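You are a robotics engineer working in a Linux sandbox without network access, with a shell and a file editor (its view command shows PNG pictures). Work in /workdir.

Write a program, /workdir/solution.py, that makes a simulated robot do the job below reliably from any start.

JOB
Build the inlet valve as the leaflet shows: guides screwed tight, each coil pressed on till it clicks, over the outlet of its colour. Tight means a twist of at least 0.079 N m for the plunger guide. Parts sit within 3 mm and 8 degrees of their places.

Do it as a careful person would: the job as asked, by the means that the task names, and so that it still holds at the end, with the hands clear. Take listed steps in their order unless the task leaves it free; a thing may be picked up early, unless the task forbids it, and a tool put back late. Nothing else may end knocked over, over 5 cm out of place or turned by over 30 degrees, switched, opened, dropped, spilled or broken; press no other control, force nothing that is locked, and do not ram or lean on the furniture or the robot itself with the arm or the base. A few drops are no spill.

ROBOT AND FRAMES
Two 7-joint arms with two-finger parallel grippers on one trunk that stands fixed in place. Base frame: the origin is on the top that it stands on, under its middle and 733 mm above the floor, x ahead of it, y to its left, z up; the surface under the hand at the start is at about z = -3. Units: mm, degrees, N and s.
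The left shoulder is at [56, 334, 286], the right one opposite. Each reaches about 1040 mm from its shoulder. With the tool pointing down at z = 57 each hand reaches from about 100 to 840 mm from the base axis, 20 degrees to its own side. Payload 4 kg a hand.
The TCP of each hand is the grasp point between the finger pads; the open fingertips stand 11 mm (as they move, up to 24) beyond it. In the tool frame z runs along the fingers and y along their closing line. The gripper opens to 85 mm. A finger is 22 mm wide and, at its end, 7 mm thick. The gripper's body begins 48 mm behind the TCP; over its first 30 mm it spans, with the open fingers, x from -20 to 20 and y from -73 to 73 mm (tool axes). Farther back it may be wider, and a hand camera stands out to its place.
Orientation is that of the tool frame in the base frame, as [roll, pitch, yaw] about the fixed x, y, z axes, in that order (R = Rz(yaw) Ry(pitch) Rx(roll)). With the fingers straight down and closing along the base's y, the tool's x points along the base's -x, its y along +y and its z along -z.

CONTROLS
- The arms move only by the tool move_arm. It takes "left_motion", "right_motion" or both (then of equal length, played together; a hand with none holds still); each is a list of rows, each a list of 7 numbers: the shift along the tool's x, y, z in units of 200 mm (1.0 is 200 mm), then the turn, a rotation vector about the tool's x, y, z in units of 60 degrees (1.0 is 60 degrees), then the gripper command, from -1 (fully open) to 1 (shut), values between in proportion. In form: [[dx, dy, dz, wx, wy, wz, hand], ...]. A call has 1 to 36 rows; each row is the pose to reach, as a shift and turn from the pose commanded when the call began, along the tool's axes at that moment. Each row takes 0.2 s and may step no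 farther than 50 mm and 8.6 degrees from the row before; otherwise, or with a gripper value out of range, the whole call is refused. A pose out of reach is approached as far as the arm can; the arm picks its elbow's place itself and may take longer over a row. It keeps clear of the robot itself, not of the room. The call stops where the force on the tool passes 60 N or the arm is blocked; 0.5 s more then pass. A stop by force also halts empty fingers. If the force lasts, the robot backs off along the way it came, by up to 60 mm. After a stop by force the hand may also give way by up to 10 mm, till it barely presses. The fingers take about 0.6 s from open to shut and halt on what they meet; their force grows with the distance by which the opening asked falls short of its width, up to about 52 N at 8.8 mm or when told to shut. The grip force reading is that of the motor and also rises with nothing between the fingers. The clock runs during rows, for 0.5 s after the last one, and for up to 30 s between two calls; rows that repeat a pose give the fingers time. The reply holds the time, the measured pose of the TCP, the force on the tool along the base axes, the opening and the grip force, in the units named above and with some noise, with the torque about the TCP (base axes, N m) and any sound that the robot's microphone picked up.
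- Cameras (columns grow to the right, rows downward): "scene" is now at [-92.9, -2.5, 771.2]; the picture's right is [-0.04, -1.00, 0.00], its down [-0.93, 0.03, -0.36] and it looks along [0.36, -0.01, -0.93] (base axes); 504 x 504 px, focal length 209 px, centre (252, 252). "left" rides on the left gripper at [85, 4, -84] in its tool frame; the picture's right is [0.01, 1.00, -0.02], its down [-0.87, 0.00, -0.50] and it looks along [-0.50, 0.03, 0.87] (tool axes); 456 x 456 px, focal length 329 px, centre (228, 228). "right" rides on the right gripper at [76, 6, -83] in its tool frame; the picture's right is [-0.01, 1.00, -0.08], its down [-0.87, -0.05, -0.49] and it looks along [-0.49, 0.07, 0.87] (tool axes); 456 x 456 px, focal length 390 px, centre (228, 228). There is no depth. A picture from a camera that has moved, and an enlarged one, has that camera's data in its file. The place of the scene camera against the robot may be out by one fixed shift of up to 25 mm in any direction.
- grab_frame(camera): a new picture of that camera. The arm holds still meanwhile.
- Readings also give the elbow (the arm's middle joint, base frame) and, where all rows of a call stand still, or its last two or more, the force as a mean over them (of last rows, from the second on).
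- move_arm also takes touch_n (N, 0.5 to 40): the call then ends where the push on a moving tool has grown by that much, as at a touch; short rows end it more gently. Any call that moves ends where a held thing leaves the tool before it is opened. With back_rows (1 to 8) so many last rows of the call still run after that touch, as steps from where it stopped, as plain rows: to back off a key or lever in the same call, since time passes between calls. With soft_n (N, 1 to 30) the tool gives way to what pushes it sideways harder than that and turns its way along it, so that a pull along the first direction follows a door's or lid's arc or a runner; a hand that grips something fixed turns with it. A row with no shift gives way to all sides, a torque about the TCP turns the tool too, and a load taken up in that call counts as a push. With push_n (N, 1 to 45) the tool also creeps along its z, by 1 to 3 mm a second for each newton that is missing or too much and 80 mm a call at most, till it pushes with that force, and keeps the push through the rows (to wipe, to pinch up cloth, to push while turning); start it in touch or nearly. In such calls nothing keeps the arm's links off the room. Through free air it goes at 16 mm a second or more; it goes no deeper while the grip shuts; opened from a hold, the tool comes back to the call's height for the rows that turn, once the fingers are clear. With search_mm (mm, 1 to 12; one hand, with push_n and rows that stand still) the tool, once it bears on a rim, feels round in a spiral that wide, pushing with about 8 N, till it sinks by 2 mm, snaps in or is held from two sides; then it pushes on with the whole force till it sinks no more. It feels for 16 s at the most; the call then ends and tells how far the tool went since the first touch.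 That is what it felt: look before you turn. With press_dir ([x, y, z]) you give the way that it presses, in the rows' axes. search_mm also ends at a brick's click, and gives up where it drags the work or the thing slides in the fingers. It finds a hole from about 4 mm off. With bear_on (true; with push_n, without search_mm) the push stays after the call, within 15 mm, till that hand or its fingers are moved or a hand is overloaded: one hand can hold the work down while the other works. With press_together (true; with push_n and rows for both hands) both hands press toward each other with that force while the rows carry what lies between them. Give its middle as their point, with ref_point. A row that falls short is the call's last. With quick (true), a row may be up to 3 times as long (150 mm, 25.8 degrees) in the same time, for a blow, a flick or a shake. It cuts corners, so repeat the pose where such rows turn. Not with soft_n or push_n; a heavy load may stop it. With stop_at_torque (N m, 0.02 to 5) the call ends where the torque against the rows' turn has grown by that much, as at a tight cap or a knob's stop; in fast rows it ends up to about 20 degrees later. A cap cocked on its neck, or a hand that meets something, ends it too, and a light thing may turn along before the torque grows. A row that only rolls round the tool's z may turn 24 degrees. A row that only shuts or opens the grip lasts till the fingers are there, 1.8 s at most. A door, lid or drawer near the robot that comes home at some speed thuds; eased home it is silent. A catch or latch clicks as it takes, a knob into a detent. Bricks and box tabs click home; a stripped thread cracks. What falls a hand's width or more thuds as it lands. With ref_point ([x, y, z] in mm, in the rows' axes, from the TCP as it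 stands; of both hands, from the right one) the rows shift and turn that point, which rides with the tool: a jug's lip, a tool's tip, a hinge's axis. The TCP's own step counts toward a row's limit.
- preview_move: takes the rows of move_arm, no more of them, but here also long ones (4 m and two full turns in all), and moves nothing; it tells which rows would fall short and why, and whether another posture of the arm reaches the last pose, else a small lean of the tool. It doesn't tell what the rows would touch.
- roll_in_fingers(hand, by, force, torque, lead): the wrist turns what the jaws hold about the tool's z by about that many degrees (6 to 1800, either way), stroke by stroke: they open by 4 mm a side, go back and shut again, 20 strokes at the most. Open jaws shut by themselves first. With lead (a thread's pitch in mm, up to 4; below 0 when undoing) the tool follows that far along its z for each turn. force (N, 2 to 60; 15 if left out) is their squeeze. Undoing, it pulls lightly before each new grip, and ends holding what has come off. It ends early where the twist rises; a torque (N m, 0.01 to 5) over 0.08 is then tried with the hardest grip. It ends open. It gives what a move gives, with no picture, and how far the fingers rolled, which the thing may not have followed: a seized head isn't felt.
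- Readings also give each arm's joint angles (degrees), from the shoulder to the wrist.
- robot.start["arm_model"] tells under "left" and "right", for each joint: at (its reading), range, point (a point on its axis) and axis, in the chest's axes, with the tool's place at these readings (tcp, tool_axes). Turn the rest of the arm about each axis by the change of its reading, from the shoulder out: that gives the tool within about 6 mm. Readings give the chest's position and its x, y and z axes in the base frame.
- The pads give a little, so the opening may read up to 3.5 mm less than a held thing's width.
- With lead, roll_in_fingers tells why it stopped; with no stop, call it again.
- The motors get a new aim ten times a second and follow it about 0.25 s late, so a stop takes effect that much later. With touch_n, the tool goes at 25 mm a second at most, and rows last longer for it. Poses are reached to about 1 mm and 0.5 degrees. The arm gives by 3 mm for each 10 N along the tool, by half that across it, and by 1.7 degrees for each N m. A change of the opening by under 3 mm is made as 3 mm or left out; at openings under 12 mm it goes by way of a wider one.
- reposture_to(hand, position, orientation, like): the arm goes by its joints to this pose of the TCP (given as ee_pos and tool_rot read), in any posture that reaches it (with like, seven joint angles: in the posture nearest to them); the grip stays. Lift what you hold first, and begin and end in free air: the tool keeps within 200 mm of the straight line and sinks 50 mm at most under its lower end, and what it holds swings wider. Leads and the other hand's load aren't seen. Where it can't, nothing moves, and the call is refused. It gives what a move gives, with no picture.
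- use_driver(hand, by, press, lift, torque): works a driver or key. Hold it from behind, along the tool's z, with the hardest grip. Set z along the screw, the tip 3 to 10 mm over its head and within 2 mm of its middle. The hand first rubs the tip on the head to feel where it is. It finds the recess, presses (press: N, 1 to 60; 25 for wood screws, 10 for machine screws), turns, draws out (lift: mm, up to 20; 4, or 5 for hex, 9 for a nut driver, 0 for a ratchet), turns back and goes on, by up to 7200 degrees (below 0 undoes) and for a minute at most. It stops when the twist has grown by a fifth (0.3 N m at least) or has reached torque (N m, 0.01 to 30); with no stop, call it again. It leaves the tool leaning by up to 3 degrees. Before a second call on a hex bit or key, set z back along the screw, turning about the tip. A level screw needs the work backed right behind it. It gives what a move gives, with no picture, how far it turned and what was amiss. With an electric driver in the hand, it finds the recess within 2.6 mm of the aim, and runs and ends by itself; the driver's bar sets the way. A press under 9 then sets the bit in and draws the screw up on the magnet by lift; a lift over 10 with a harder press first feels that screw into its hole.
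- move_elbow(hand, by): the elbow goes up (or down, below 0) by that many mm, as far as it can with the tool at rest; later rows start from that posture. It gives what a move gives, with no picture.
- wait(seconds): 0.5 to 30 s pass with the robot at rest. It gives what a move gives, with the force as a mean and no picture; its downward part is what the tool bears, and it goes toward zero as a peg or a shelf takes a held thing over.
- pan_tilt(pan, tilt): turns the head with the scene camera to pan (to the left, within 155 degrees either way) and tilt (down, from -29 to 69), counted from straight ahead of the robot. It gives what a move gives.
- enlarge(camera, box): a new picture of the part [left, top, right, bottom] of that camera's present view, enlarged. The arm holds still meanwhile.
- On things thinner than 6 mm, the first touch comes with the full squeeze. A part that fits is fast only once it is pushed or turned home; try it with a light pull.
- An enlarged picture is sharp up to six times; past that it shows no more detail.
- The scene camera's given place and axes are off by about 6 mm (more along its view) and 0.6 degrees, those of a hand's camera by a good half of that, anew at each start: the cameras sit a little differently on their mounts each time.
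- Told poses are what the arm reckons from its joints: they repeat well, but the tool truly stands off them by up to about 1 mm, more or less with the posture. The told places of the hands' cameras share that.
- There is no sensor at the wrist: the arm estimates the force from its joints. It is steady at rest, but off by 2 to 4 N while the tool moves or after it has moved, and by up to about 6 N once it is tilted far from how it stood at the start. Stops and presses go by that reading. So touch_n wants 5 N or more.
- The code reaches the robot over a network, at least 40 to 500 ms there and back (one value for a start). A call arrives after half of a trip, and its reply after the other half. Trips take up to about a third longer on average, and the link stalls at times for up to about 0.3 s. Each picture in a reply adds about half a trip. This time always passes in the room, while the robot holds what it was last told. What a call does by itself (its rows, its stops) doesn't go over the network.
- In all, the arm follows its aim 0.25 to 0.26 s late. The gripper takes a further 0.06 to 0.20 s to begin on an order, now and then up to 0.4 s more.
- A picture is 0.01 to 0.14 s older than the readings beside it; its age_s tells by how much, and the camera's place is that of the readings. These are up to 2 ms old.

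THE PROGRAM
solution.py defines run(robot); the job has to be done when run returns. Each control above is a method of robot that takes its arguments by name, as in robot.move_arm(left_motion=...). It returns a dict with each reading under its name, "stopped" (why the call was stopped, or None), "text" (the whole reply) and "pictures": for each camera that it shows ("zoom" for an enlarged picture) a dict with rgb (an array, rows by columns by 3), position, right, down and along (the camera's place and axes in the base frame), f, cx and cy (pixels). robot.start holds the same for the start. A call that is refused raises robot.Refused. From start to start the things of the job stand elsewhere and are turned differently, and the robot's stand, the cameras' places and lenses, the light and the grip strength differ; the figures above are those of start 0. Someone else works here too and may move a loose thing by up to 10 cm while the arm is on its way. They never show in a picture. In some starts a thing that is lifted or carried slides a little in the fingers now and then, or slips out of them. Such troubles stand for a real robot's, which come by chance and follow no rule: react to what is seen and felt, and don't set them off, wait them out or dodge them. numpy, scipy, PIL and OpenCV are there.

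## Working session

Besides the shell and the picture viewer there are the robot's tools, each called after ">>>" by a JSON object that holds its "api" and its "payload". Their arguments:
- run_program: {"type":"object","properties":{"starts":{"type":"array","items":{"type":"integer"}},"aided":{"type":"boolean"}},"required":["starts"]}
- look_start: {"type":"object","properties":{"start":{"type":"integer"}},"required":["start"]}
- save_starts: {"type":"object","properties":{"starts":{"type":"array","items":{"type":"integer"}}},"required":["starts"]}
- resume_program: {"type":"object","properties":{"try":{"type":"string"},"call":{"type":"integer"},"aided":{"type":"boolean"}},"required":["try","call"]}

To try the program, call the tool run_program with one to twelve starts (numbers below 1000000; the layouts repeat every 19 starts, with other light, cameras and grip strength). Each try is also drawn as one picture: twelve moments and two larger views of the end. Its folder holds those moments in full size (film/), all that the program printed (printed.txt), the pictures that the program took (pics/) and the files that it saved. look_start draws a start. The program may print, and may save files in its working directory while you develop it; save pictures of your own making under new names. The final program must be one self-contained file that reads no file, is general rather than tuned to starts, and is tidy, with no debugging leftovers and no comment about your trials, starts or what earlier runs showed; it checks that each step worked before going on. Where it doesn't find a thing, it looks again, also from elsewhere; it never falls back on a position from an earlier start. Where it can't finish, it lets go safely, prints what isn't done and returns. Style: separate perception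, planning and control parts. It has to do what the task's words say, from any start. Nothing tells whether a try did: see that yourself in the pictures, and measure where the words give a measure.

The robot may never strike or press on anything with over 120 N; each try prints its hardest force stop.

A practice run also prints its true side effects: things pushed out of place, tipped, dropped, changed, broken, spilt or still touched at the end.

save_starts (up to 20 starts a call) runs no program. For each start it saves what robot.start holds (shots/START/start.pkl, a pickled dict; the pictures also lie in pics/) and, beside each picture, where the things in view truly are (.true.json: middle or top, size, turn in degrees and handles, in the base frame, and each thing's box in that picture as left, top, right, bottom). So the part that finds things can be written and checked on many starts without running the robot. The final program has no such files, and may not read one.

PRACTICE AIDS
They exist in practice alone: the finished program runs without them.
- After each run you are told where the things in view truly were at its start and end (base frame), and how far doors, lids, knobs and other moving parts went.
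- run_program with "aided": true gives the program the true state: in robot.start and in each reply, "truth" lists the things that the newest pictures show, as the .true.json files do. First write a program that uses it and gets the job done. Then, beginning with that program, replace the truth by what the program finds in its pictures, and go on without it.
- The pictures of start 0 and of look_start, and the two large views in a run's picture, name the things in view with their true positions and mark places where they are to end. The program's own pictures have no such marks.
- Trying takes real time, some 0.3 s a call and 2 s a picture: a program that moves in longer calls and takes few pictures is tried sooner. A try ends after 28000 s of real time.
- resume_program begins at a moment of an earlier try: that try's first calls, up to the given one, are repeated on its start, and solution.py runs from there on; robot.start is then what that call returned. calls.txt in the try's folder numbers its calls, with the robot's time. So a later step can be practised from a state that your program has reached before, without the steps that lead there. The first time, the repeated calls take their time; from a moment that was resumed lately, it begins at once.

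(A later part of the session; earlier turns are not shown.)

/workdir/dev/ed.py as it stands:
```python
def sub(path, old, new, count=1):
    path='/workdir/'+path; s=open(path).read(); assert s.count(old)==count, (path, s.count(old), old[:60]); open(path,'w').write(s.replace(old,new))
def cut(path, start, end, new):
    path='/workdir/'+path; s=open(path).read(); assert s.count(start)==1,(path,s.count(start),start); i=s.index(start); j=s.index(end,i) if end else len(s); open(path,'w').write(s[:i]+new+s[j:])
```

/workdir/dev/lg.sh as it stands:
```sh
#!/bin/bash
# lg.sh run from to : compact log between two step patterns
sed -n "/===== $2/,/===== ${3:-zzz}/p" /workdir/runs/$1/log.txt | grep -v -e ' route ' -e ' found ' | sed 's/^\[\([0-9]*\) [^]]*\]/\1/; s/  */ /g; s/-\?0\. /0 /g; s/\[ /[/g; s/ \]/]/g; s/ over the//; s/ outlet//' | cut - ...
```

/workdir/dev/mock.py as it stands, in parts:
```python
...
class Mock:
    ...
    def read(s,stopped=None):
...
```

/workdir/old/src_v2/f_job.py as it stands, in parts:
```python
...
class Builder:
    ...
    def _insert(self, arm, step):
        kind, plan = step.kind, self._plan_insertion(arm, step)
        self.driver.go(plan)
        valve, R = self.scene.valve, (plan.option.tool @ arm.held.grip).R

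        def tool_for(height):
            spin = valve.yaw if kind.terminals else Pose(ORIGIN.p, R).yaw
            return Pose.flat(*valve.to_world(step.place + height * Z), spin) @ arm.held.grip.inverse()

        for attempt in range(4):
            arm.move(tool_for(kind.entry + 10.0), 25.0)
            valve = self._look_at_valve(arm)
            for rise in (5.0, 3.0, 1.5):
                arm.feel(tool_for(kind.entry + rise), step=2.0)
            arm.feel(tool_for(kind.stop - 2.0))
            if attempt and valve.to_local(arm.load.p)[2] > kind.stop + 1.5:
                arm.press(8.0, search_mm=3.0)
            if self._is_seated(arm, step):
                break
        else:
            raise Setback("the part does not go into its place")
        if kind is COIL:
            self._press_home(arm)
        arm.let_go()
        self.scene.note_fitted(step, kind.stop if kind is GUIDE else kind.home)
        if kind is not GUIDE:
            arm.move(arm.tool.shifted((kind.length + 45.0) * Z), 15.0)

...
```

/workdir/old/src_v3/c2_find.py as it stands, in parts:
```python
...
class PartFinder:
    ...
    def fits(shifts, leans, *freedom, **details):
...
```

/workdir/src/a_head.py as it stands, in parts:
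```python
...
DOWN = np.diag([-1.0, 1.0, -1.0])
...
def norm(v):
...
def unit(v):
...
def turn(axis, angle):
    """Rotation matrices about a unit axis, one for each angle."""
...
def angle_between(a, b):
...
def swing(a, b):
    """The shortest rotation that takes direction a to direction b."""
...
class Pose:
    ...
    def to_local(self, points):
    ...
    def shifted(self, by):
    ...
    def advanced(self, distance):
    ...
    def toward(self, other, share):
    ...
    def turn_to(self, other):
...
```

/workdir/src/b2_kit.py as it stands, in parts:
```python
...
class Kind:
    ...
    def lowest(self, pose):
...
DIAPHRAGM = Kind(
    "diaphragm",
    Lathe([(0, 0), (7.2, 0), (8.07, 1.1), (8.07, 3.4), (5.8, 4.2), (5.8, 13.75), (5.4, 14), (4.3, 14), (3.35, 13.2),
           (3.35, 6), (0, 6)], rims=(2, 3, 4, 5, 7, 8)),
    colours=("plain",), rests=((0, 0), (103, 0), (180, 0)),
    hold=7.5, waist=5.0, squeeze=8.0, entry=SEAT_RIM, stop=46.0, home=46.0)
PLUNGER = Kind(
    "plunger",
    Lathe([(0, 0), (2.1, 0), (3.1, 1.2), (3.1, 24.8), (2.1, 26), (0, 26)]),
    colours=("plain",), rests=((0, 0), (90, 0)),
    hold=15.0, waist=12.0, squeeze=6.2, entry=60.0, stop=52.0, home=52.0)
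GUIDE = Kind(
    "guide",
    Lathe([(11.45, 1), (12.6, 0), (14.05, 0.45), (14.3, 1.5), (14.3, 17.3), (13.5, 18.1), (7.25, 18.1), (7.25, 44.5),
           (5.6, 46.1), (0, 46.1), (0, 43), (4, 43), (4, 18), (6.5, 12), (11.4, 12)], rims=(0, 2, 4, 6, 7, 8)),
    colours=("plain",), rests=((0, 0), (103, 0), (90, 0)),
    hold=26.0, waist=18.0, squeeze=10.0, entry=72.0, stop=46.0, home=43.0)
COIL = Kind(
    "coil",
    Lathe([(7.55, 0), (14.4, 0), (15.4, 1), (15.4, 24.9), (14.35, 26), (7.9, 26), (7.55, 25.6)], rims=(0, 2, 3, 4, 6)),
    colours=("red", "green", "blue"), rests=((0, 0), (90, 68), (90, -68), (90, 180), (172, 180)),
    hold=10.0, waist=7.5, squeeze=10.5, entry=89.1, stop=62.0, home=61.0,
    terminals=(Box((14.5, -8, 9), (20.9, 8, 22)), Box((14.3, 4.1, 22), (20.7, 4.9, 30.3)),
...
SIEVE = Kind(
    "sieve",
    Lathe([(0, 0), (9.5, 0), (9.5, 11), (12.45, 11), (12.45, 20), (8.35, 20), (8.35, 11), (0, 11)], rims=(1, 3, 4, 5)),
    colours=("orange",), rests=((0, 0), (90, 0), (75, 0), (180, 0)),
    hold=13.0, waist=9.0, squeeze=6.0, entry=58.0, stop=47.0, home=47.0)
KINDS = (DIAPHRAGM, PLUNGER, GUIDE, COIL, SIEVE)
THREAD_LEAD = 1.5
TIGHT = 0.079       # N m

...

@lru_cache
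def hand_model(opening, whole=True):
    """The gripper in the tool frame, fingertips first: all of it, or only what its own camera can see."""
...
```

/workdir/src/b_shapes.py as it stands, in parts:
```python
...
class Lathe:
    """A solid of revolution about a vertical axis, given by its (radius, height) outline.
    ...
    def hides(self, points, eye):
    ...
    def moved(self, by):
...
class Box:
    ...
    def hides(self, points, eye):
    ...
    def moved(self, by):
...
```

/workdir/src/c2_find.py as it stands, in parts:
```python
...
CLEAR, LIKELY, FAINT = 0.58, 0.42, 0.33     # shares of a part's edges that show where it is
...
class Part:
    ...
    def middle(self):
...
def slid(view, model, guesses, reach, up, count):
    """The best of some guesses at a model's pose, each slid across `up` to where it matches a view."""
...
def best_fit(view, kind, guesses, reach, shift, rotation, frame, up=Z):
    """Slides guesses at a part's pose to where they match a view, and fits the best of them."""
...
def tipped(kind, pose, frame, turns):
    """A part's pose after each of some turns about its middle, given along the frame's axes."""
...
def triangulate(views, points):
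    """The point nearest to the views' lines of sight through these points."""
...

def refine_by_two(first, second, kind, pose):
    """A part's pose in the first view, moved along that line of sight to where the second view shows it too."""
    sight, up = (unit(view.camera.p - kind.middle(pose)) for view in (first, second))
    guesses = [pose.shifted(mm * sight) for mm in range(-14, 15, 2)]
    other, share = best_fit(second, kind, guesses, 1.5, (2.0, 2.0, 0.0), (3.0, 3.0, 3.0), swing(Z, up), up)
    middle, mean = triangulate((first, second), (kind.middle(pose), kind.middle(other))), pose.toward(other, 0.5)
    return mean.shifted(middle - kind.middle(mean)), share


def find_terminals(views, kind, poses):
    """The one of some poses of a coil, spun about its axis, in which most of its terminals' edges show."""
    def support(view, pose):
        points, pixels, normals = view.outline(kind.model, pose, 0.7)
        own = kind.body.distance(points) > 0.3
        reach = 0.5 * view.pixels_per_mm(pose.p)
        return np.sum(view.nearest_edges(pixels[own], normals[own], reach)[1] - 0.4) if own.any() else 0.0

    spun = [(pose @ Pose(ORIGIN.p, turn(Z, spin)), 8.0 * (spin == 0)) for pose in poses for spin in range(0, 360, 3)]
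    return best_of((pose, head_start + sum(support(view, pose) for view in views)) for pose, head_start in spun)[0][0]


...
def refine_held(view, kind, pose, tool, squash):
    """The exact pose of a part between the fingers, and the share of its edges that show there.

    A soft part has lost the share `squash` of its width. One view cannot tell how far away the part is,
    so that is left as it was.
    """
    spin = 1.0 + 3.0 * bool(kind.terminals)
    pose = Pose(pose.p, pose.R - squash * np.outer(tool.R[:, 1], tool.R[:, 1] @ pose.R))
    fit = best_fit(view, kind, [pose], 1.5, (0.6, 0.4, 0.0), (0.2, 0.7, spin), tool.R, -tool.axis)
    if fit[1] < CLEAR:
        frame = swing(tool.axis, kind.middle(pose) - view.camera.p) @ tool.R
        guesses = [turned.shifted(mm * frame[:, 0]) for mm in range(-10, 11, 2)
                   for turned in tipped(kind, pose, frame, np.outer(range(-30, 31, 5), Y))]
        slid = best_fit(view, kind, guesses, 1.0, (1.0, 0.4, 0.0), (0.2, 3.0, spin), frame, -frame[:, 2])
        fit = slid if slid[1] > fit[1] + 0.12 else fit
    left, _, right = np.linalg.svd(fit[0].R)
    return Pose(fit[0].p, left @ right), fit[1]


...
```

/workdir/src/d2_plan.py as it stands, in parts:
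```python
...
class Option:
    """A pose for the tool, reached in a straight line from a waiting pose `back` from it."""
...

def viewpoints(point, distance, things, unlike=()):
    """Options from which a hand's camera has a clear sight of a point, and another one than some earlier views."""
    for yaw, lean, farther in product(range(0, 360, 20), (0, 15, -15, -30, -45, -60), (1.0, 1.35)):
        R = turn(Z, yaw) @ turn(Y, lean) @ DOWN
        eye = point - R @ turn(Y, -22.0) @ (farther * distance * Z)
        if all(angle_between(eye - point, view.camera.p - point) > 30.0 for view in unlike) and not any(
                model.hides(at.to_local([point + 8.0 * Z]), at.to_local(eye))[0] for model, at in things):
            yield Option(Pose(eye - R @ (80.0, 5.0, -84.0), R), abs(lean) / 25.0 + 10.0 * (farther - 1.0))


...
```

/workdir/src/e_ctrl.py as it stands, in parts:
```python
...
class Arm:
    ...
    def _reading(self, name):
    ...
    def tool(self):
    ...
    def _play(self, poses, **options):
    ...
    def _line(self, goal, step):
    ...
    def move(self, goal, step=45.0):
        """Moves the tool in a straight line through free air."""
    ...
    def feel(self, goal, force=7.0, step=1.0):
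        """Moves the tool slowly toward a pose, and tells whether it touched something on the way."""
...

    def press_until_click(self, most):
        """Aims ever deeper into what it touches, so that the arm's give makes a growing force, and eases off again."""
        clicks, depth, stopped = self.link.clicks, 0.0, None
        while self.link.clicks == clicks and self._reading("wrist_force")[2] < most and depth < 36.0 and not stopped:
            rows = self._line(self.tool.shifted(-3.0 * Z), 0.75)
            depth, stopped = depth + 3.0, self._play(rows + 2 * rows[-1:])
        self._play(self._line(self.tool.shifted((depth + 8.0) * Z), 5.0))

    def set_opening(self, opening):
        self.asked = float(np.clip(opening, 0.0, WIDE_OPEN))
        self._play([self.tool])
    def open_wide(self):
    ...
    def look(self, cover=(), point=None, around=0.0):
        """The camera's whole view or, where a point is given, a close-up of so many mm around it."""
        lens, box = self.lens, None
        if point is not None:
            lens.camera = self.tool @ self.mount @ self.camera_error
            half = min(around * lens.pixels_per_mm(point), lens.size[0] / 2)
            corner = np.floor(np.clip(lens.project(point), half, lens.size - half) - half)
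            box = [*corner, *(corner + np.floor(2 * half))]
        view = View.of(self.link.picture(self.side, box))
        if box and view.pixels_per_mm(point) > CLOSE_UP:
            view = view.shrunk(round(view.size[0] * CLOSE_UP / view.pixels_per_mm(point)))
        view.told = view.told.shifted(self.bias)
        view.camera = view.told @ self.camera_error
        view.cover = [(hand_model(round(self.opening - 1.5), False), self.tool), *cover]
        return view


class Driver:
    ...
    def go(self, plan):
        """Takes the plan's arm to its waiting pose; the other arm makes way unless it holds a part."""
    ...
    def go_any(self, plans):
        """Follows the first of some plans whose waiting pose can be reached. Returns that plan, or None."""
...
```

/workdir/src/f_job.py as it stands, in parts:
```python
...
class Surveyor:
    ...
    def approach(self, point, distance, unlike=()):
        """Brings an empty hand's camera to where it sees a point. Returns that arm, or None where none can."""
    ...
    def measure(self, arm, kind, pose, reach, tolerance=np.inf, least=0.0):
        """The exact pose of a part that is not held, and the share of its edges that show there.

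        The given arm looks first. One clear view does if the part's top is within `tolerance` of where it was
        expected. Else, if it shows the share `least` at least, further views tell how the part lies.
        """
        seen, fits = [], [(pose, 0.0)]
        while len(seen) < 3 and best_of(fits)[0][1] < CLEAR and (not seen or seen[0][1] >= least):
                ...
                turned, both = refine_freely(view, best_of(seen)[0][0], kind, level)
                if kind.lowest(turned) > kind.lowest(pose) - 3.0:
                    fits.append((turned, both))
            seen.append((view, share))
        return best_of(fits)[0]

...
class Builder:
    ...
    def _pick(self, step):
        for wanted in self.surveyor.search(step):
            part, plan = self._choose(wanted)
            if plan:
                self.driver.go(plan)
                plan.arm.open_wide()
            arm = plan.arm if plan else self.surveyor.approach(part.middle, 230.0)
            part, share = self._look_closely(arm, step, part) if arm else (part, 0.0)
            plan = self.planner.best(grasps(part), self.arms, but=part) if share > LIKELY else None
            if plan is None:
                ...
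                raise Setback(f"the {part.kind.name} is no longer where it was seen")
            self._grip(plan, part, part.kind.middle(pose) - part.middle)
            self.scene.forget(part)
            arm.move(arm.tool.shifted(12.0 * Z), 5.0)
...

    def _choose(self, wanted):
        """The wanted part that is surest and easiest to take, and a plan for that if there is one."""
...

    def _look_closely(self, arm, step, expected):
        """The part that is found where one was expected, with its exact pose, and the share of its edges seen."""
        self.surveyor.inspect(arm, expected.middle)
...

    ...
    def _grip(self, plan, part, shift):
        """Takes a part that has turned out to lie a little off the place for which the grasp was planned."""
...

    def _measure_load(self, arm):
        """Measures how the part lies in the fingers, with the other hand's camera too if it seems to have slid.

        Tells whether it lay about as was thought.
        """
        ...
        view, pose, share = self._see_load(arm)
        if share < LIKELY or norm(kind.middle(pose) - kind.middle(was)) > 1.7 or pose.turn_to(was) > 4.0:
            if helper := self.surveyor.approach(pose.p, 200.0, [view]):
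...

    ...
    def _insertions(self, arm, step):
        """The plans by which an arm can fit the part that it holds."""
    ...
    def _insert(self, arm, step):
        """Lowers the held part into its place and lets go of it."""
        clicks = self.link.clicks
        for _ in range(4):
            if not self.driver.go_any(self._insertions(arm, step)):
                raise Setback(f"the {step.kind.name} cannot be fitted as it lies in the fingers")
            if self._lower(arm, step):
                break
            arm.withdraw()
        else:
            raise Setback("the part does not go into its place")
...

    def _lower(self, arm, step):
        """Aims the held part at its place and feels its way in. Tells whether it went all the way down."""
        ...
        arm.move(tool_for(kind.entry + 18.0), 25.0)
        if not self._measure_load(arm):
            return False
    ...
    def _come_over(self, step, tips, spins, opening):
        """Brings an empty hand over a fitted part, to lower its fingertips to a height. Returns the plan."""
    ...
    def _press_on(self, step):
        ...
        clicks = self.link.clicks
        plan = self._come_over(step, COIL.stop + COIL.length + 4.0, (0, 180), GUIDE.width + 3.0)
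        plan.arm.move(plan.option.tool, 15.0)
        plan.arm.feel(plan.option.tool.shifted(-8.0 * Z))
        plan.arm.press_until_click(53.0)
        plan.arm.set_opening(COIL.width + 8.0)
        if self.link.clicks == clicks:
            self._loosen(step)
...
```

```bash
cd /workdir && cat > /tmp/e1.py <<'EOF'
exec(open('/workdir/dev/ed.py').read())
# 1 click
sub('src/e_ctrl.py','''    def press_until_click(self, most):
        """Aims ever deeper into what it touches, so that the arm's give makes a growing force, and eases off again."""
        clicks, depth, stopped = self.link.clicks, 0.0, None
        while self.link.clicks == clicks and self._reading("wrist_force")[2] < most and depth < 36.0 and not stopped:
            rows = self._line(self.tool.shifted(-3.0 * Z), 0.75)
            depth, stopped = depth + 3.0, self._play(rows + 2 * rows[-1:])
        self._play(self._line(self.tool.shifted((depth + 8.0) * Z), 5.0))
''','''    def press_until_click(self, most):
        """Presses ever harder on what lies just under the fingers, and eases off again. Tells whether it clicked."""
        clicks, depth, stopped = self.link.clicks, 0.0, None
        self.feel(self.tool.shifted(-8.0 * Z))
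        while self.link.clicks == clicks and self._reading("wrist_force")[2] < most and depth < 36.0 and not stopped:
            rows = self._line(self.tool.shifted(-3.0 * Z), 0.75)
            depth, stopped = depth + 3.0, self._play(rows + 2 * rows[-1:])
        self._play(self._line(self.tool.shifted((depth + 8.0) * Z), 5.0))
        return self.link.clicks > clicks
''')
sub('src/f_job.py','''        clicks = self.link.clicks
        plan = self._come_over(step, COIL.stop + COIL.length + 4.0, (0, 180), GUIDE.width + 3.0)
        plan.arm.move(plan.option.tool, 15.0)
        plan.arm.feel(plan.option.tool.shifted(-8.0 * Z))
        plan.arm.press_until_click(53.0)
        plan.arm.set_opening(COIL.width + 8.0)
        if self.link.clicks == clicks:
''','''        plan = self._come_over(step, COIL.stop + COIL.length + 4.0, (0, 180), GUIDE.width + 3.0)
        plan.arm.move(plan.option.tool, 15.0)
        clicked = plan.arm.press_until_click(50.0)
        plan.arm.set_opening(COIL.width + 8.0)
        if not clicked:
''')
# 3 plunger
sub('src/b2_kit.py','Lathe([(0, 0), (2.1, 0), (3.1, 1.2), (3.1, 24.8), (2.1, 26), (0, 26)]),','Lathe([(0, 0), (2.3, 0), (3.1, 1.2), (3.1, 24.8), (2.3, 26), (0, 26)]),')
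sub('src/b2_kit.py','''KINDS = (DIAPHRAGM, PLUNGER, GUIDE, COIL, SIEVE)
''','''KINDS = (DIAPHRAGM, PLUNGER, GUIDE, COIL, SIEVE)
SHADED_PLUNGER = replace(PLUNGER, body=Lathe(PLUNGER.body.outline, rims=(1, 2, 4)))     # as it shows between fingers
''')
sub('src/c2_find.py','''    spin = 1.0 + 3.0 * bool(kind.terminals)
    pose = Pose(pose.p, pose.R - squash''','''    kind, spin = SHADED_PLUNGER if kind is PLUNGER else kind, 1.0 + 3.0 * bool(kind.terminals)
    pose = Pose(pose.p, pose.R - squash''')
sub('src/c2_find.py','''        slid = best_fit(view, kind, guesses, 1.0, (1.0, 0.4, 0.0), (0.2, 3.0, spin), frame, -frame[:, 2])
        fit = slid if slid[1] > fit[1] + 0.12 else fit
''','''        moved = best_fit(view, kind, guesses, 1.0, (1.0, 0.4, 0.0), (0.2, 3.0, spin), frame, -frame[:, 2])
        fit = moved if moved[1] > fit[1] + 0.12 else fit
''')
sub('src/e_ctrl.py','round(self.opening - 1.5)','round(self.opening - 2.0)')
# 4 two views
cut('src/c2_find.py','def refine_by_two(','def find_terminals','''def refine_by_two(first, second, kind, pose):
    """A part's pose in the first view, with its distance and its lean toward that camera taken from the second."""
    sight, up = (unit(view.camera.p - kind.middle(pose)) for view in (first, second))
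    guesses = [turned.shifted(mm * sight) for mm in range(-14, 15, 2)
               for turned in tipped(kind, pose, first.camera.R, np.outer((0, 8, -8, 16, -16), X))]
    other, share = best_fit(second, kind, guesses, 1.5, (2.0, 2.0, 0.0), (3.0, 3.0, 3.0), swing(Z, up), up)
    foot, top = (triangulate((first, second), [fit.advanced(height).p for fit in (pose, other)])
                 for height in (0.0, kind.length))
    mean = pose.toward(other, 0.5)
    return Pose((foot + top) / 2, swing(mean.axis, top - foot) @ mean.R).advanced(-kind.length / 2), share


''')
cut('src/d2_plan.py','def viewpoints(','@lru_cache\ndef hand_points','''def line_of_sight(R):
    """The direction in which a hand's camera sees best, for a tool turned so."""
    return R @ turn(Y, -22.0) @ Z


def looks_down(tool):
    return angle_between(line_of_sight(tool.R), -Z) < 50.0


def viewpoints(point, distance, things, unlike=()):
    """Options from which a hand's camera has a clear sight of a point, best from the side of some earlier views."""
    for yaw, lean, farther in product(range(0, 360, 20), (0, 15, -15, -30, -45, -60), (1.0, 1.35)):
        R = turn(Z, yaw) @ turn(Y, lean) @ DOWN
        eye = point - farther * distance * line_of_sight(R)
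        if all(angle_between(eye - point, view.camera.p - point) > 30.0 for view in unlike) and not any(
                model.hides(at.to_local([point + 8.0 * Z]), at.to_local(eye))[0] for model, at in things):
            in_line = sum(max(0.6 - abs(line_of_sight(R) @ view.camera.R[:, 0]), 0.0) for view in unlike)
            cost = abs(lean) / 25.0 + 10.0 * (farther - 1.0 + in_line)
            yield Option(Pose(eye - R @ (80.0, 5.0, -84.0), R), cost)


''')
EOF
python3 /tmp/e1.py; cat dev/t_help.py; cat dev/mock.py
```

```text
exec(open('/workdir/dev/mock.py').read())
for n in map(int,sys.argv[1:]):
    out=[]
    for ai in (0,1):
      for si in (3,5,10,12):
        S,P,arms,R=world(95+n); steps=leaflet_steps(('red','green','blue')); st=steps[si]
        for s in steps[:si]: S.note_fitted(s,s.kind.home)
        sv=Surveyor.__new__(Surveyor); sv.link,sv.arms,sv.scene,sv.planner,sv.driver=arms[0].link,arms,S,P,Driver(P)
        B=Builder(sv,steps); A=arms[ai]; k=st.kind
        R.grip[A.side]=k.width; A.set_opening(k.width-k.squeeze)
        A.held=Held(Part(k,'plain',ORIGIN,1),Pose((fingertip(k.width)+k.hold)*Z,DOWN),k.width)
        pl=B.driver.go_any(B._insertions(A,st))
        if not pl: out.append('noins'); continue
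        A.move(pl.option.tool.shifted((k.entry+18-k.home)*Z))
        cam=A.tool@Pose(np.array([80,5,-84.])); v=type('V',(),dict(camera=cam))
        t=time.time(); r0=R.rep; H=sv.approach(A.load.p,200.,[v])
        if not H: out.append('NONE%.0fs'%(time.time()-t)); continue
        r1=R.rep
        try: B.driver.park(H); out.append('%d/%d'%(r1-r0,R.rep-r1))
        except Setback as e: out.append('STUCK')
    print(n,*out,flush=True)
exec(open('/workdir/dev/env.py').read())
class Mock:
    class Refused(Exception): pass
    def __init__(s,m):
        s.start=fake_start(m); s.K={x:Kinematics(s.start,x) for x in SIDES}; s.q={}; s.o={x:85. for x in SIDES}; s.t=0; s.rep=0; s.grip={}
        for x in SIDES: s.q[x]=s.K[x].hanging(105*np.sign(s.K[x].base[1]),290,400)
        s.start.update(s.read())
    def read(s,stopped=None):
        r={'stopped':stopped}
        for x in SIDES:
            T=s.K[x].tool(s.q[x]); r.update({x+'_ee_pos':T.p,x+'_tool_rot':Rotation.from_matrix(T.R).as_euler('xyz',degrees=True),x+'_joint angles':s.q[x],x+'_opening':s.o[x]})
        return r
    def move_arm(s,left_motion=None,right_motion=None,**k):
        x='left' if left_motion else 'right'; rows=left_motion or right_motion; T=s.K[x].tool(s.q[x]); s.t+=.5+.2*len(rows)
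        for r in rows:
            P=T.nudged(np.array(r[:3])*200,np.array(r[3:6])*60); q,ok=s.K[x].follow(s.q[x][None],P.p,P.R)
            if not ok[0] or s.K[x].margin(q)[0]<0: print('      LIMIT',x,q.round()); break
            s.q[x]=q[0]
        s.o[x]=max((1-r[6])*42.5,s.grip.get(x,0)); return s.read()
    def grab_frame(s,camera): return {'pictures':{camera:dict(rgb=np.zeros((8,8,3)),right=X,down=Y,along=Z,position=Z,f=300,cx=4,cy=4)}}
    def preview_move(s,**k): return {'every row is in reach':1}
    def reposture_to(s,hand,like,**k): s.t+=1+np.abs(s.q[hand]-like).max()/20; s.rep+=1; s.q[hand]=np.array(like); return s.read()
def world(n):
    m=pickle.load(open(f'/workdir/data/m{n}.pkl','rb')); _,V,K,Lf=[Pose(*a) for a in pickle.load(open(f'/workdir/data/w{n}.pkl','rb'))]
    S=Scene(V,Lf); S.rack=K; lv=V.p[2]
    for t in filter(tkind,m['truth']):
        k=tkind(t); c=tmid(t); col=t['name'].split()[0] if k is COIL else k.colours[0]
        S.loose.append(Part(k,col,k.resting(*c[:2],lv+4*(k is PLUNGER),t['yaw']+90*(k is COIL),103*(k is GUIDE)),1))
    g=Surveyor.GRID+lv*Z; S.bare=g[(norm(g-V.p)<350)&(g[:,0]>100)]
    R=Mock(m); link=Link(R); arms=[Arm(link,x) for x in SIDES]
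    return S,Planner(S,arms),arms,R
```

```bash
cd /workdir && cat dev/st.py; for r in runs/03[56]_*; do echo $r $(grep -c 'search_mm' $r/log.txt) $(awk '/=====/{k=$4} /search_mm/{printf "%s ", k}' $r/log.txt) '|' $(grep '!!!!!' $r/log.txt | cut -d' ' -f4- | cut -c1-90 | head -4 | tr '\n' ';'); done; grep -h 'held guid' runs/036_*/log.txt | cut -d' ' -f3- | cut -c1-120
```

```text
"""st.py run-prefix...: share ranges and oddities from the logs"""
import sys,glob,re,collections,numpy as np
sh=collections.defaultdict(list)
for pre in sys.argv[1:]:
  for d in sorted(glob.glob(f'/workdir/runs/{pre}*')):
    step=''; odd=[]
    for l in open(d+'/log.txt'):
        m=re.match(r'\[(\d+) [^\]]*\] (.*)',l)
        if not m: odd.append(l.strip()[:150]); continue
        n,t=m.groups(); t=re.sub(r' +',' ',t).replace('[ ','[').strip()
        if t.startswith('====='): step=t
        f=re.match(r'(rest|last|seat|sock|held|two) (\w+) (-?[\d.]+)',t)
        if f:
            s=float(f[3]); sh[f[1],f[2]].append(s); e=re.search(r'ERR \[([^\]]*)\] tilt (\d+)/(\d+)',t)
            err=np.linalg.norm([float(x) for x in e[1].split()]) if e else 0
            if s<0.45 or 1.7<err or (e and abs(int(e[2])-int(e[3]))>3): odd.append(n+' '+t[:130])
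        elif any(k in t for k in ('!!!!!','REFUSED','search_mm','left the tool','thud','crack','preview','None','force on')) or ('rolled' in t and not re.search(r"rolled': (6[5-9]|7[0-6])",t)): odd.append(n+' '+t[:150])
    print('##',d.split('/')[-1]); print('\n'.join(odd[:25]))
for tag in ('rest','last','held','two','sock','seat'):
    print(tag,' '.join('%s %d %.2f/%.2f'%(k[1],len(v),min(v),np.median(v)) for k,v in sh.items() if k[0]==tag))
runs/035_start10 0 |
runs/035_start11 1 guide |
runs/035_start12 1 guide | diaphragm over the green outlet: the diaphragm is no longer where it was seen ;coil over the blue outlet: the grip on the coil failed ;coil over the blue outlet: the coil slipped out of the fingers ;coil over the blue outlet: no coil was found ;
runs/035_start13 1 guide |
runs/035_start14 1 guide |
runs/035_start15 1 diaphragm |
runs/036_start12 1 guide | coil over the red outlet: the coil is no longer where it was seen ;
runs/036_start16 0 |
runs/036_start17 1 guide |
runs/036_start18 1 guide |
runs/036_start19 1 coil |
runs/036_start7 2 guide guide | diaphragm over the red outlet: the grip on the diaphragm failed ;
held guid 0.45 d [0.  0.5 0. ] rot [-0.   1.8  0. ] ERR [ 2.3 -0.5 -0. ] tilt 51/48 d063_held
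held guid 0.38 d [ 0.9 -0.3  0. ] rot [-0.2 -0.7 -0. ] ERR [ 1.   0.3 -1.7] tilt 1/1 d065_held
held guid 0.72 d [-0.5 -0.5  0. ] rot [ 0.  -0.5  0.1] ERR [ 0.2 -0.2  0.1] tilt 50/49 d071_held
held guid 0.70 d [-1.  -0.7  0. ] rot [-0.3  0.3  0. ] ERR [-0.8 -0.1  1.4] tilt 0/0 d073_held
held guid 0.61 d [-0.9 -0.6  0. ] rot [-0.   1.   0.3] ERR [ 2.3 -0.1  0.6] tilt 50/49 d081_held
held guid 0.41 d [ 1.  -0.5  0. ] rot [-0.  -0.9  0. ] ERR [ 1.7  0.4 -2.1] tilt 1/1 d083_held
held guid 0.51 d [ 0.2 -0.3  0. ] rot [ 0.1 -0.4  0. ] ERR [ 0.6  0.1 -0.7] tilt 0/0 d085_held
held guid 0.68 d [ 0.2 -0.4  0. ] rot [-0.   0.5  0.1] ERR [-1.3 -0.6 -1. ] tilt 50/50 d058_held
held guid 0.71 d [-0.4 -0.5 -0. ] rot [-0.   0.3 -0. ] ERR [ 0.2 -1.   0.7] tilt 0/0 d060_held
held guid 0.82 d [-0.6 -0.9  0. ] rot [-0.  -0.2 -0.1] ERR [-0.9  0.6 -0. ] tilt 50/50 d065_held
held guid 0.44 d [0.8 0.  0. ] rot [-0.1 -0.4 -0. ] ERR [ 1.1 -0.8 -0.9] tilt 0/0 d067_held
held guid 0.67 d [-2.8  0.3 -0. ] rot [ 0.  -1.6 -0.2] ERR [-2.4 -0.1  1.2] tilt 50/52 d072_held
held guid 0.69 d [-1.2 -0.4  0. ] rot [-0.5 -0.   0. ] ERR [-1.4  1.1  0.6] tilt 1/1 d074_held
held guid 0.74 d [-0.4  0.1  0. ] rot [ 0.  -0.8  0.8] ERR [ 1.9 -0.5 -1.6] tilt 49/49 d062_held
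held guid 0.73 d [0.2 0.2 0. ] rot [ 0.1 -0.  -0. ] ERR [-0.6 -0.2  1.4] tilt 0/0 d064_held
held guid 0.81 d [0.2 0.2 0. ] rot [ 0.  -0.1  0.3] ERR [ 0.9 -0.3 -0.8] tilt 50/50 d069_held
held guid 0.72 d [-0.1  0.3  0. ] rot [ 0.1 -0.4  0. ] ERR [0.3 0.1 0.4] tilt 1/1 d071_held
held guid 0.57 d [ 0.  -0.2  0. ] rot [ 0.1 -0.2  0. ] ERR [ 0.6 -0.1  0.7] tilt 0/0 d072_held
held guid 0.66 d [ 0.  -0.3  0. ] rot [-0.   0.6 -0. ] ERR [ 0.8  0.6 -0.1] tilt 50/50 d077_held
held guid 0.67 d [-0.1  0.2 -0. ] rot [-0.  -0.1  0. ] ERR [-0.  -0.   0.9] tilt 1/0 d079_held
held guid 0.81 d [0.3 0.9 0. ] rot [-0.  -0.3 -0. ] ERR [ 0.9  0.  -0.6] tilt 50/50 d055_held
held guid 0.65 d [-0.5  0.7  0. ] rot [ 0.1 -0.1  0. ] ERR [-0.2  0.   0.5] tilt 0/0 d057_held
held guid 0.64 d [0.1 0.7 0. ] rot [-0.   0.7 -0.1] ERR [ 0.4 -0.3 -0.5] tilt 50/49 d062_held
held guid 0.54 d [0.7 1.  0. ] rot [ 0.2 -0.8  0. ] ERR [ 0.2  0.  -0.5] tilt 0/1 d064_held
held guid 0.58 d [-0.3 -0.4  0. ] rot [0.1 0.2 0. ] ERR [ 0.1  0.6 -0.4] tilt 0/0 d065_held
held guid 0.77 d [ 1.  -0.2  0. ] rot [-0.   0.  -0.3] ERR [ 0.7 -0.1 -0.4] tilt 50/50 d070_held
held guid 0.52 d [-0.2  0.3  0. ] rot [-0.1 -0.3 -0. ] ERR [ 0.1  0.2 -0.4] tilt 0/1 d072_held
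held guid 0.71 d [-0.2  0.7  0. ] rot [ 0.   0.2 -0.5] ERR [-0.5  0.5  0.1] tilt 50/50 d059_held
held guid 0.64 d [ 1.  -0.1  0.7] rot [ 0.  -0.4 -0. ] ERR [ 0.9 -0.3 -0.2] tilt 0/0 d061_held
held guid 0.79 d [-0.7  0.3  0. ] rot [ 0.  -0.2  0.2] ERR [-0.6  0.6 -0. ] tilt 50/50 d066_held
held guid 0.78 d [-0.4  0.1  0. ] rot [0. 0. 0.] ERR [-0.4  0.2  0.8] tilt 0/0 d068_held
held guid 0.75 d [-0.5  0.4 -0. ] rot [ 0.  -2.3  0.1] ERR [-0.6 -0.8  1.2] tilt 52/52 d073_held
held guid 0.75 d [-0.9 -0.  -0. ] rot [-0.   0.1 -0. ] ERR [-0.7  0.9  0.1] tilt 1/0 d075_held
held guid 0.63 d [ 0.4 -1.   0. ] rot [-0.   0.7  0.1] ERR [ 0.5 -0.3 -0.4] tilt 50/49 d058_held
held guid 0.55 d [0.5 0.4 0. ] rot [-0.2 -0.5 -0. ] ERR [ 0.7  0.3 -0.1] tilt 0/1 d060_held
held guid 0.81 d [-0.5  0.7  0. ] rot [-0.  -0.5  0.4] ERR [ 0.1 -0.1  0.5] tilt 50/50 d065_held
held guid 0.70 d [ 0.3 -0.   0. ] rot [ 0.  -0.1  0. ] ERR [ 0.7 -0.1 -0. ] tilt 0/0 d067_held
held guid 0.59 d [0.2 0.6 0. ] rot [-0.   0.5  0. ] ERR [ 0.  -0.2  0.7] tilt 0/0 d068_held
held guid 0.78 d [-0.2  0.  -0.2] rot [0.  4.2 0.2] ERR [-0.5  0.3  1.4] tilt 54/54 d074_held
held guid 0.68 d [-0.4  0.4 -0. ] rot [-0.   0.1 -0. ] ERR [-0.5  0.2  1.7] tilt 0/0 d076_held
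held guid 0.62 d [ 0.5 -0.4 -0. ] rot [ 0.1 -0.1  0. ] ERR [-0.4  0.1  1.6] tilt 0/0 d077_held
```

```bash
cd /workdir && cat > /tmp/e2.py <<'EOF'
exec(open('/workdir/dev/ed.py').read())
sub('src/f_job.py','''            part, plan = self._choose(wanted)
            if plan:
                self.driver.go(plan)
                plan.arm.open_wide()
            arm = plan.arm if plan else self.surveyor.approach(part.middle, 230.0)
            part, share = self._look_closely(arm, step, part) if arm else (part, 0.0)
''','''            part, plan = self._choose(wanted)
            arm = self._come_near(part, plan)
            part, share = self._look_closely(arm, step, part) if arm else (part, 0.0)
''')
sub('src/f_job.py','''            self._grip(plan, part, part.kind.middle(pose) - part.middle)
''','''            self._grip(plan, part, (part.kind.middle(pose) - part.middle) * looks_down(plan.option.tool))
''')
sub('src/f_job.py','''    def _look_closely(self, arm, step, expected):
''','''    def _come_near(self, part, plan):
        """Brings a hand to where it sees a part well, if possible where it will wait to grip it. Returns that arm."""
        arm = None if plan and looks_down(plan.option.tool) else self.surveyor.approach(part.middle, 230.0)
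        if arm or not plan:
            return arm
        self.driver.go(plan)
        plan.arm.open_wide()
        return plan.arm

    def _look_closely(self, arm, step, expected):
''')
sub('src/f_job.py','''                if kind.lowest(turned) > kind.lowest(pose) - 3.0:
                    fits.append((turned, both))
''','''                sunk, sight = kind.lowest(pose) - kind.lowest(turned), view.camera.p - turned.p
                if sunk < 3.0:
                    fits.append((turned.shifted(max(sunk, 0.0) * sight / sight[2]), both))
''')
sub('src/f_job.py','''    def _measure_load(self, arm):
        """Measures how the part lies in the fingers, with the other hand's camera too if it seems to have slid.
''','''    def _measure_load(self, arm, in_doubt):
        """Measures how the part lies in the fingers, in doubt or where it seems to have slid with both cameras.
''')
sub('src/f_job.py','''        if share < LIKELY or norm(kind.middle(pose) - kind.middle(was)) > 1.7 or pose.turn_to(was) > 4.0:''','''        if in_doubt or share < LIKELY or norm(kind.middle(pose) - kind.middle(was)) > 1.7 or pose.turn_to(was) > 4.0:''')
sub('src/f_job.py','''        for _ in range(4):
            if not self.driver.go_any(self._insertions(arm, step)):''','''        for attempt in range(4):
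            if not self.driver.go_any(self._insertions(arm, step)):''')
sub('src/f_job.py','''            if self._lower(arm, step):''','''            if self._lower(arm, step, in_doubt=attempt > 0):''')
sub('src/f_job.py','''    def _lower(self, arm, step):''','''    def _lower(self, arm, step, in_doubt):''')
sub('src/f_job.py','''        if not self._measure_load(arm):''','''        if not self._measure_load(arm, in_doubt):''')
EOF
python3 /tmp/e2.py; python3 dev/build.py; (python3 dev/t_help.py 0 2 4 6 8 10 12 14 16 18 > /tmp/a.txt & python3 dev/t_help.py 1 3 5 7 9 11 13 15 17 > /tmp/b.txt; wait); cat /tmp/a.txt /tmp/b.txt; W=170 bash dev/lg.sh 036_start7 "diaphragm over the red" "plunger" | head -30; W=170 bash dev/lg.sh 036_start12 "coil over the red" | head -22
```

```text
2385 lines
undefined {'setback', 'refusal'} unused set() long 11
0 3/3 3/3 2/2 3/3 0/2 2/2 2/2 0/2
2 3/3 4/5 2/2 3/3 2/2 2/2 2/2 2/2
4 2/2 3/3 2/2 2/2 0/2 3/3 2/3 3/3
6 2/2 2/2 3/3 2/2 2/2 2/2 2/2 2/2
8 2/2 2/2 2/2 3/2 4/4 3/3 2/2 3/3
10 3/3 4/4 2/2 3/3 2/2 2/2 2/2 2/2
12 2/2 2/2 3/2 2/2 0/2 2/2 2/2 0/2
14 2/2 2/2 2/2 2/2 3/2 3/2 3/2 3/3
16 2/2 2/2 2/2 2/2 3/3 3/3 2/2 3/3
18 2/2 2/2 2/2 3/3 0/2 2/2 2/2 3/3
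1 2/2 0/2 2/2 0/2 3/3 3/2 2/2 2/2
3 3/3 2/2 3/2 3/3 3/3 3/2 2/2 3/3
5 2/2 3/3 2/2 2/2 0/2 2/2 2/2 0/2
7 2/2 3/3 3/2 2/2 2/2 2/2 2/2 2/2
9 2/2 2/2 2/2 2/2 0/2 3/3 3/3 3/3
11 2/2 2/2 2/2 3/2 2/2 2/2 2/2 2/2
13 2/2 2/2 2/2 2/2 3/2 3/3 3/3 2/2
15 2/2 0/2 2/2 2/2 2/2 3/2 2/2 0/2
17 2/2 3/2 3/2 3/3 2/2 2/2 2/2 2/2
92 ===== diaphragm red
92 go right [359. 1. 23.] tilt 0 yaw -30 cost 0.0/0.1 open 25.6 q [48 30 0 101 0 49 102]
96 rest diap 0.91 d [-0.2 0.2 0] rot [0 0 0.] ERR [0.2 -0.3 -0.4] tilt 0/0 d017_rest
96 go right [358. 1. 23.] tilt 0 yaw -30 cost 0.0/0.0 open 25.6 q [48 30 0 101 0 49 102]
101 last diap 0.88 d [0 0.2 0] rot [0 0 0.] ERR [0.1 -0.2 -0.4] tilt 0/0 d018_last
104 let go o 4.0 at [114.88 -6.68 0]
105 !!!!! diaphragm red: the grip on the diaphragm failed 
106 ===== diaphragm red
106 go right [358. 1. 23.] tilt 0 yaw -30 cost 0.0/0.0 open 25.6 q [48 30 0 101 0 49 102]
111 rest diap 0.08 d [3.1 2.9 0] rot [0 0 -0.] ERR [-60.8 -49.2 -0.4] tilt 0/0 d020_rest
111 go right [421. 53. 23.] tilt 0 yaw -45 cost 0.0/0.1 open 25.6 q [46 39 0 84 0 57 88]
115 rest diap 0.89 d [0 -0.4 0] rot [0 0.1 0] ERR [-0.6 -0.3 -0.4] tilt 0/0 d022_rest
115 go right [421. 53. 23.] tilt 0 yaw -45 cost 0.0/0.1 open 25.6 q [46 39 0 84 0 57 89]
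120 last diap 0.85 d [0.2 0.3 0] rot [0 0 -0.] ERR [-0.4 -0.1 -0.4] tilt 0/0 d023_last
123 took right diaphragm o 6.8 gf 24.7 grip [-0.31 -0.88 8.88]
125 go right [257. 82. 70.] tilt 0 yaw -11 cost 0.0/1.3 open 19.6 q [64 31 0 100 0 49 105]
129 held diap 0.62 d [0 0.9 0] rot [0.1 0.2 -0.5] ERR [0.6 0.4 0] tilt 2/0 d024_held
130 place [-0.37 -0.02 0]
133 move_arm r [256.8, 80.4, 70.1] F [0.1, 0.7, 2.2] o 6.8 touch []
133 let go o 6.8 at [0.45 51.76 45.81]
136 seat diap 0.77 d [0.2 -0.3 0] rot [-0.1 0.1 0] ERR [-0.8 -0.4 -0.4] tilt 0/0 d025_seat
136 examined diaphragm red 46.000026725318136
136 ===== diaphragm blue
136 go right [176. 156. 23.] tilt 0 yaw 0 cost 0.0/0.1 open 25.6 q [76 36 0 90 0 54 104]
141 rest diap 0.92 d [-0.1 -0.1 0] rot [0 0.1 0] ERR [-0.6 -0.7 -0.4] tilt 0/0 d027_rest
141 go right [176. 156. 23.] tilt 0 yaw -0 cost 0.0/0.0 open 25.6 q [76 36 0 90 0 54 104]
146 last diap 0.85 d [-0.6 0 0] rot [0 -0.1 0] ERR [-1.2 -0.7 -0.4] tilt 0/0 d028_last
149 took right diaphragm o 6.8 gf 23.4 grip [-0.19 -0.25 7.48]
151 go right [247. 30 69.] tilt 0 yaw -26 cost 0.0/2.1 open 19.6 q [62 26 0 110 0 44 91]
155 held diap 0.59 d [-0.9 -0.4 0] rot [0 0.1 -0.3] ERR [-0.1 -0.6 0.5] tilt 1/0 d029_held
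481 ===== coil red
481 go left [231. -132. 30.] tilt 0 yaw 75 cost 0.0/0.2 open 44.8 q [69 34 0 91 0 54 35]
486 rest coil 0.75 d [-0.5 0.1 0.1] rot [1. -0.2 3.2] ERR [0 1.1 0.1] tilt 0/1 d088_rest
486 go left [231. -133. 30.] tilt 1 yaw 78 cost 0.0/0.2 open 44.8 q [70 35 0 90 1 56 31]
491 last coil 0.05 d [1.6 -0.2 0] rot [0.6 3. -161.4] ERR [58.4 -26.1 0.1] tilt 0/1 d089_last
491 !!!!! coil red: the coil is no longer where it was seen 
492 ===== coil red
492 go left [231. -133. 30.] tilt 1 yaw -102 cost 0.0/1.1 open 44.8 q [70 35 0 90 1 56 -149]
497 rest coil 0.06 d [-4.1 -0.2 0] rot [-0.1 0 5.2] ERR [68. -34.1 0.1] tilt 0/1 d091_rest
497 go left [159. -99. 30.] tilt 0 yaw -105 cost 0.0/0.2 open 44.8 q [77 29 0 102 0 49 -152]
501 rest coil 0.81 d [-0.1 -0.6 -0.1] rot [-1.1 0.4 2.7] ERR [0 -0.3 0] tilt 0/1 d093_rest
501 go left [159. -98. 30.] tilt 1 yaw -102 cost 0.0/0.1 open 44.8 q [76 28 0 104 -1 47 -153]
506 last coil 0.67 d [0.1 0.1 0] rot [-0.7 0.1 0.1] ERR [0.1 -0.2 -0.1] tilt 0/2 d094_last
509 took left coil o 30.0 gf 67.3 grip [0.47 -0.31 10.42]
511 go left [274. 101. 91.] tilt 0 yaw -9 cost 0.0/2.3 open 38.8 q [47 11 0 122 0 47 141]
516 held coil 0.64 d [0.4 0.2 0] rot [0 0.7 0] ERR [1. 0.2 -0.3] tilt 1/0 d095_held
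517 place [-0.09 -0.25 0]
520 move_arm l [273.4, 100.3, 92.3] F [-0.5, -1.5, 2.3] o 30.0 touch []
520 let go o 30.0 at [-0.25 51.47 62.24]
522 go left [273. 101. 112.] tilt 0 yaw -9 cost 0.0/1.5 open 17.5 q [47 11 0 121 0 49 142]
527 move_arm l [272.6, 101.1, 109.0] F [-1.2, 1.4, 2.4] o 17.6 touch []
533 move_arm l [272.5, 100.7, 107.4] F [-7.8, 7.9, 45.3] o 16.4 {'heard': 'snap'} []
```

```bash
cd /workdir && awk 'length>120 {print FILENAME": "FNR": "$0}' src/*.py; cat src/d_kin.py; sed -i 's/cam=A.tool@Pose(np.array(\[80,5,-84.\]))/cam=A.tool@Pose(np.array([80,5,-84.]),np.array([[0,1,0],[-.87,0,-.5],[-.5,0,.87]]).T)/' dev/t_help.py;  (python3 dev/t_help.py 0 2 4 6 8 10 12 14 16 18 > /tmp/a.txt & python3 dev/t_help.py 1 3 5 7 9 11 13 15 17 > /tmp/b.txt; wait); cat /tmp/a.txt /tmp/b.txt | grep -E 'NONE|STUCK|noins|LIMIT'
```

```text
src/b_shapes.py: 45:         return reduce(np.minimum, (corner_distance(out - r, np.maximum(z - high, low - z)) for r, low, high in self.drums))
src/b_shapes.py: 86:         return corner_distance(*(np.maximum(self.low[i] - points[..., i], points[..., i] - self.high[i]) for i in range(3)))
src/c2_find.py: 50:     fits = [(*fit_pose(view, model, pose, (20, 20, 0), (0, 0, 10), **COARSE), score) for pose, score in best_of(guesses, 5)]
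src/c2_find.py: 154:         return cv2.connectedComponentsWithStats(cv2.morphologyEx(np.uint8(mask), cv2.MORPH_OPEN, disc(1.2 * self.scale)))
src/c2_find.py: 161:         depth = cv2.distanceTransform(np.pad(np.uint8(self.known & ~self.odd if bare else self.free), 1), cv2.DIST_L2, 3)
src/c2_find.py: 397:         self.doubtful = [*filter(out_of_sight, self.doubtful), *(part for part in found if 0.35 < part.score < self.SURE)]
src/d2_plan.py: 33:         yield Option(Pose(tips - fingertip(width) * R[:, 2], R), cost + dearer, -STAND_OFF * R[:, 2], width, width + spare)
src/d2_plan.py: 107:         cost = (angle_between(R[:, 2], -Z) ** 2 + (90.0 - rise) ** 2 + heading ** 2) / 1000.0 + np.hypot(x - 380, y) / 100.0
src/d2_plan.py: 108:         yield Option(Pose(np.array([x, y, 170.0]) - R @ held.grip.p, R), cost, -70.0 * R[:, 2], held.width, held.width + 8.0)
src/d2_plan.py: 273:                 if arm.chain.tool(ends[-1]).p[2] > self.TRAVEL_HEIGHT - 30.0 and self.is_clear(arm, postures[-1:], 15.0):
src/d_kin.py: 28:         self.pedestal = Model(Box(self.base - (58, 56, 10), self.base + (56, 56, 8)), Rod(self.base, self.shoulder, 52.0),


# ======================================================================== planning


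class Kinematics:
    """One arm as a chain of seven joints. Works on many postures at a time."""
    RADII = (68.0, 52.0, 46.0)
    LEAST_BEND = 14.0

    def __init__(self, start, side):
        model = start["arm_model"][side]
        chest = Pose(np.array(start["chest position"], float), np.array(start["chest axes"], float).T)
        self.low, self.high = np.array(model["range"], float).T
        self.low[3] = max(self.low[3], self.LEAST_BEND)
        self.at = np.array(model["at"], float)
        self.points = chest.to_world(model["point"])
        self.axes = unit(np.array(model["axis"]) @ chest.R.T)
        self.rest = Pose(chest.to_world(model["tcp"]), Rotation.from_matrix(
            chest.R @ np.array(model["tool_axes"], float).T).as_matrix())
        points, axes, tcp, tool = (a[0] for a in self.forward(np.zeros((1, 7))))
        self.base = points[0] * [1, 1, 0]
        self.shoulder = np.array([*points[0, :2], points[1, 2]])
        self.upper, self.fore = points[3, 2] - points[1, 2], points[5, 2] - points[3, 2]
        self.hand = tcp[2] - points[5, 2]
        self.signs = np.sign([axes[i, 1 if i % 2 else 2] for i in range(7)])
        self.upright_tool = tool
        self.pedestal = Model(Box(self.base - (58, 56, 10), self.base + (56, 56, 8)), Rod(self.base, self.shoulder, 52.0),
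                              Box(self.base + (-55, 0, 0), self.base + (-15, 70 * np.sign(self.base[1]), 50)))

    def forward(self, q):
        """Joint points, joint axes, TCP and tool axes for postures q (n by 7)."""
        R, t = np.tile(np.eye(3), (len(q), 1, 1)), np.zeros((len(q), 3))
        points, axes = [], []
        for i in range(7):
            points.append(R @ self.points[i] + t)
            axes.append(R @ self.axes[i])
            R = R @ turn(self.axes[i], q[:, i] - self.at[i])
            t = points[-1] - R @ self.points[i]
        return np.stack(points, 1), np.stack(axes, 1), R @ self.rest.p + t, R @ self.rest.R

    def tool(self, q):
        _, _, p, R = self.forward(np.asarray(q, float)[None])
        return Pose(p[0], R[0])

    def bulk(self, q):
        """The arm's base and links at a posture, as a model in the base frame."""
        points, _, tcp, tool = (a[0] for a in self.forward(np.asarray(q, float)[None]))
        ends = self.shoulder, points[3], points[5], tcp - 150.0 * tool[:, 2]
        return Model(*self.pedestal.shapes, *[Rod(a, b, r) for a, b, r in zip(ends, ends[1:], self.RADII)])

    def follow(self, q, p, R, steps=4):
        """The postures nearest to q that put the tool at (p, R), and whether each does."""
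        q = np.array(q, float)
        for step in range(steps + 1):
            points, axes, tcp, tool = self.forward(q)
            miss = np.hstack([(p - tcp) / 300.0, np.radians(to_rotvec(R @ tool.transpose(0, 2, 1)))])
            if step == steps:
                return q, norm(miss) < 0.003
            J = np.concatenate([np.cross(axes, tcp[:, None] - points) / 300.0, axes], 2)
            dq = J @ np.linalg.solve(J.transpose(0, 2, 1) @ J + 1e-4 * np.eye(6), miss[..., None])
            q += np.clip(np.degrees(dq[..., 0]), -20.0, 20.0)

    def solve(self, p, R, swivel):
        """Postures for tool poses (p, R), with the elbow swivelled from its highest place."""
        reach = p - self.hand * R[:, :, 2] - self.shoulder
        length, along = norm(reach)[:, None], unit(reach)
        foot = np.minimum((self.upper ** 2 - self.fore ** 2 + length ** 2) / (2 * length), self.upper - 1.0)
        up = unit(Z - along * along[:, 2:])
        a = np.radians(swivel)[:, None]
        elbow = foot * along + np.sqrt(self.upper ** 2 - foot ** 2) * (np.cos(a) * up + np.sin(a) * np.cross(along, up))
        upper, fore = unit(elbow), unit(reach - elbow)
        hinge = unit(np.cross(upper, fore))
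        frames = [np.stack([np.cross(hinge, link), hinge, link], 2) for link in (upper, fore)]
        wrist = frames[1].transpose(0, 2, 1) @ R @ self.upright_tool.T
        leans_back = np.sum(upper[:, :2] * along[:, :2], axis=1) < 0
        angles = np.column_stack([self._zyz(frames[0], leans_back), angle_between(upper, fore), self._zyz(wrist)])
        q, reached = self.follow(wrap(angles * self.signs), p, R)
        return wrap(q), reached

    def hanging(self, heading, radius, height):
        """The plain posture with the tool pointing down, at a heading and a distance from the arm's base."""
        R = turn(Z, heading)
        q, _ = self.solve((self.base + R @ (radius, 0.0, height))[None], (R @ DOWN)[None], [0.0])
        return np.append(q[0, :6], 140.0)

    @staticmethod
    def _zyz(M, flip=False):
        s = np.where(flip, -1.0, 1.0)
        return np.degrees(np.column_stack([np.arctan2(s * M[:, 1, 2], s * M[:, 0, 2]),
                                           s * np.arccos(np.clip(M[:, 2, 2], -1, 1)),
                                           np.arctan2(s * M[:, 2, 1], -s * M[:, 2, 0])]))

    def margin(self, q):
        """Degrees left to the nearest joint limit."""
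        return np.minimum(q - self.low, self.high - q).min(axis=-1)
```

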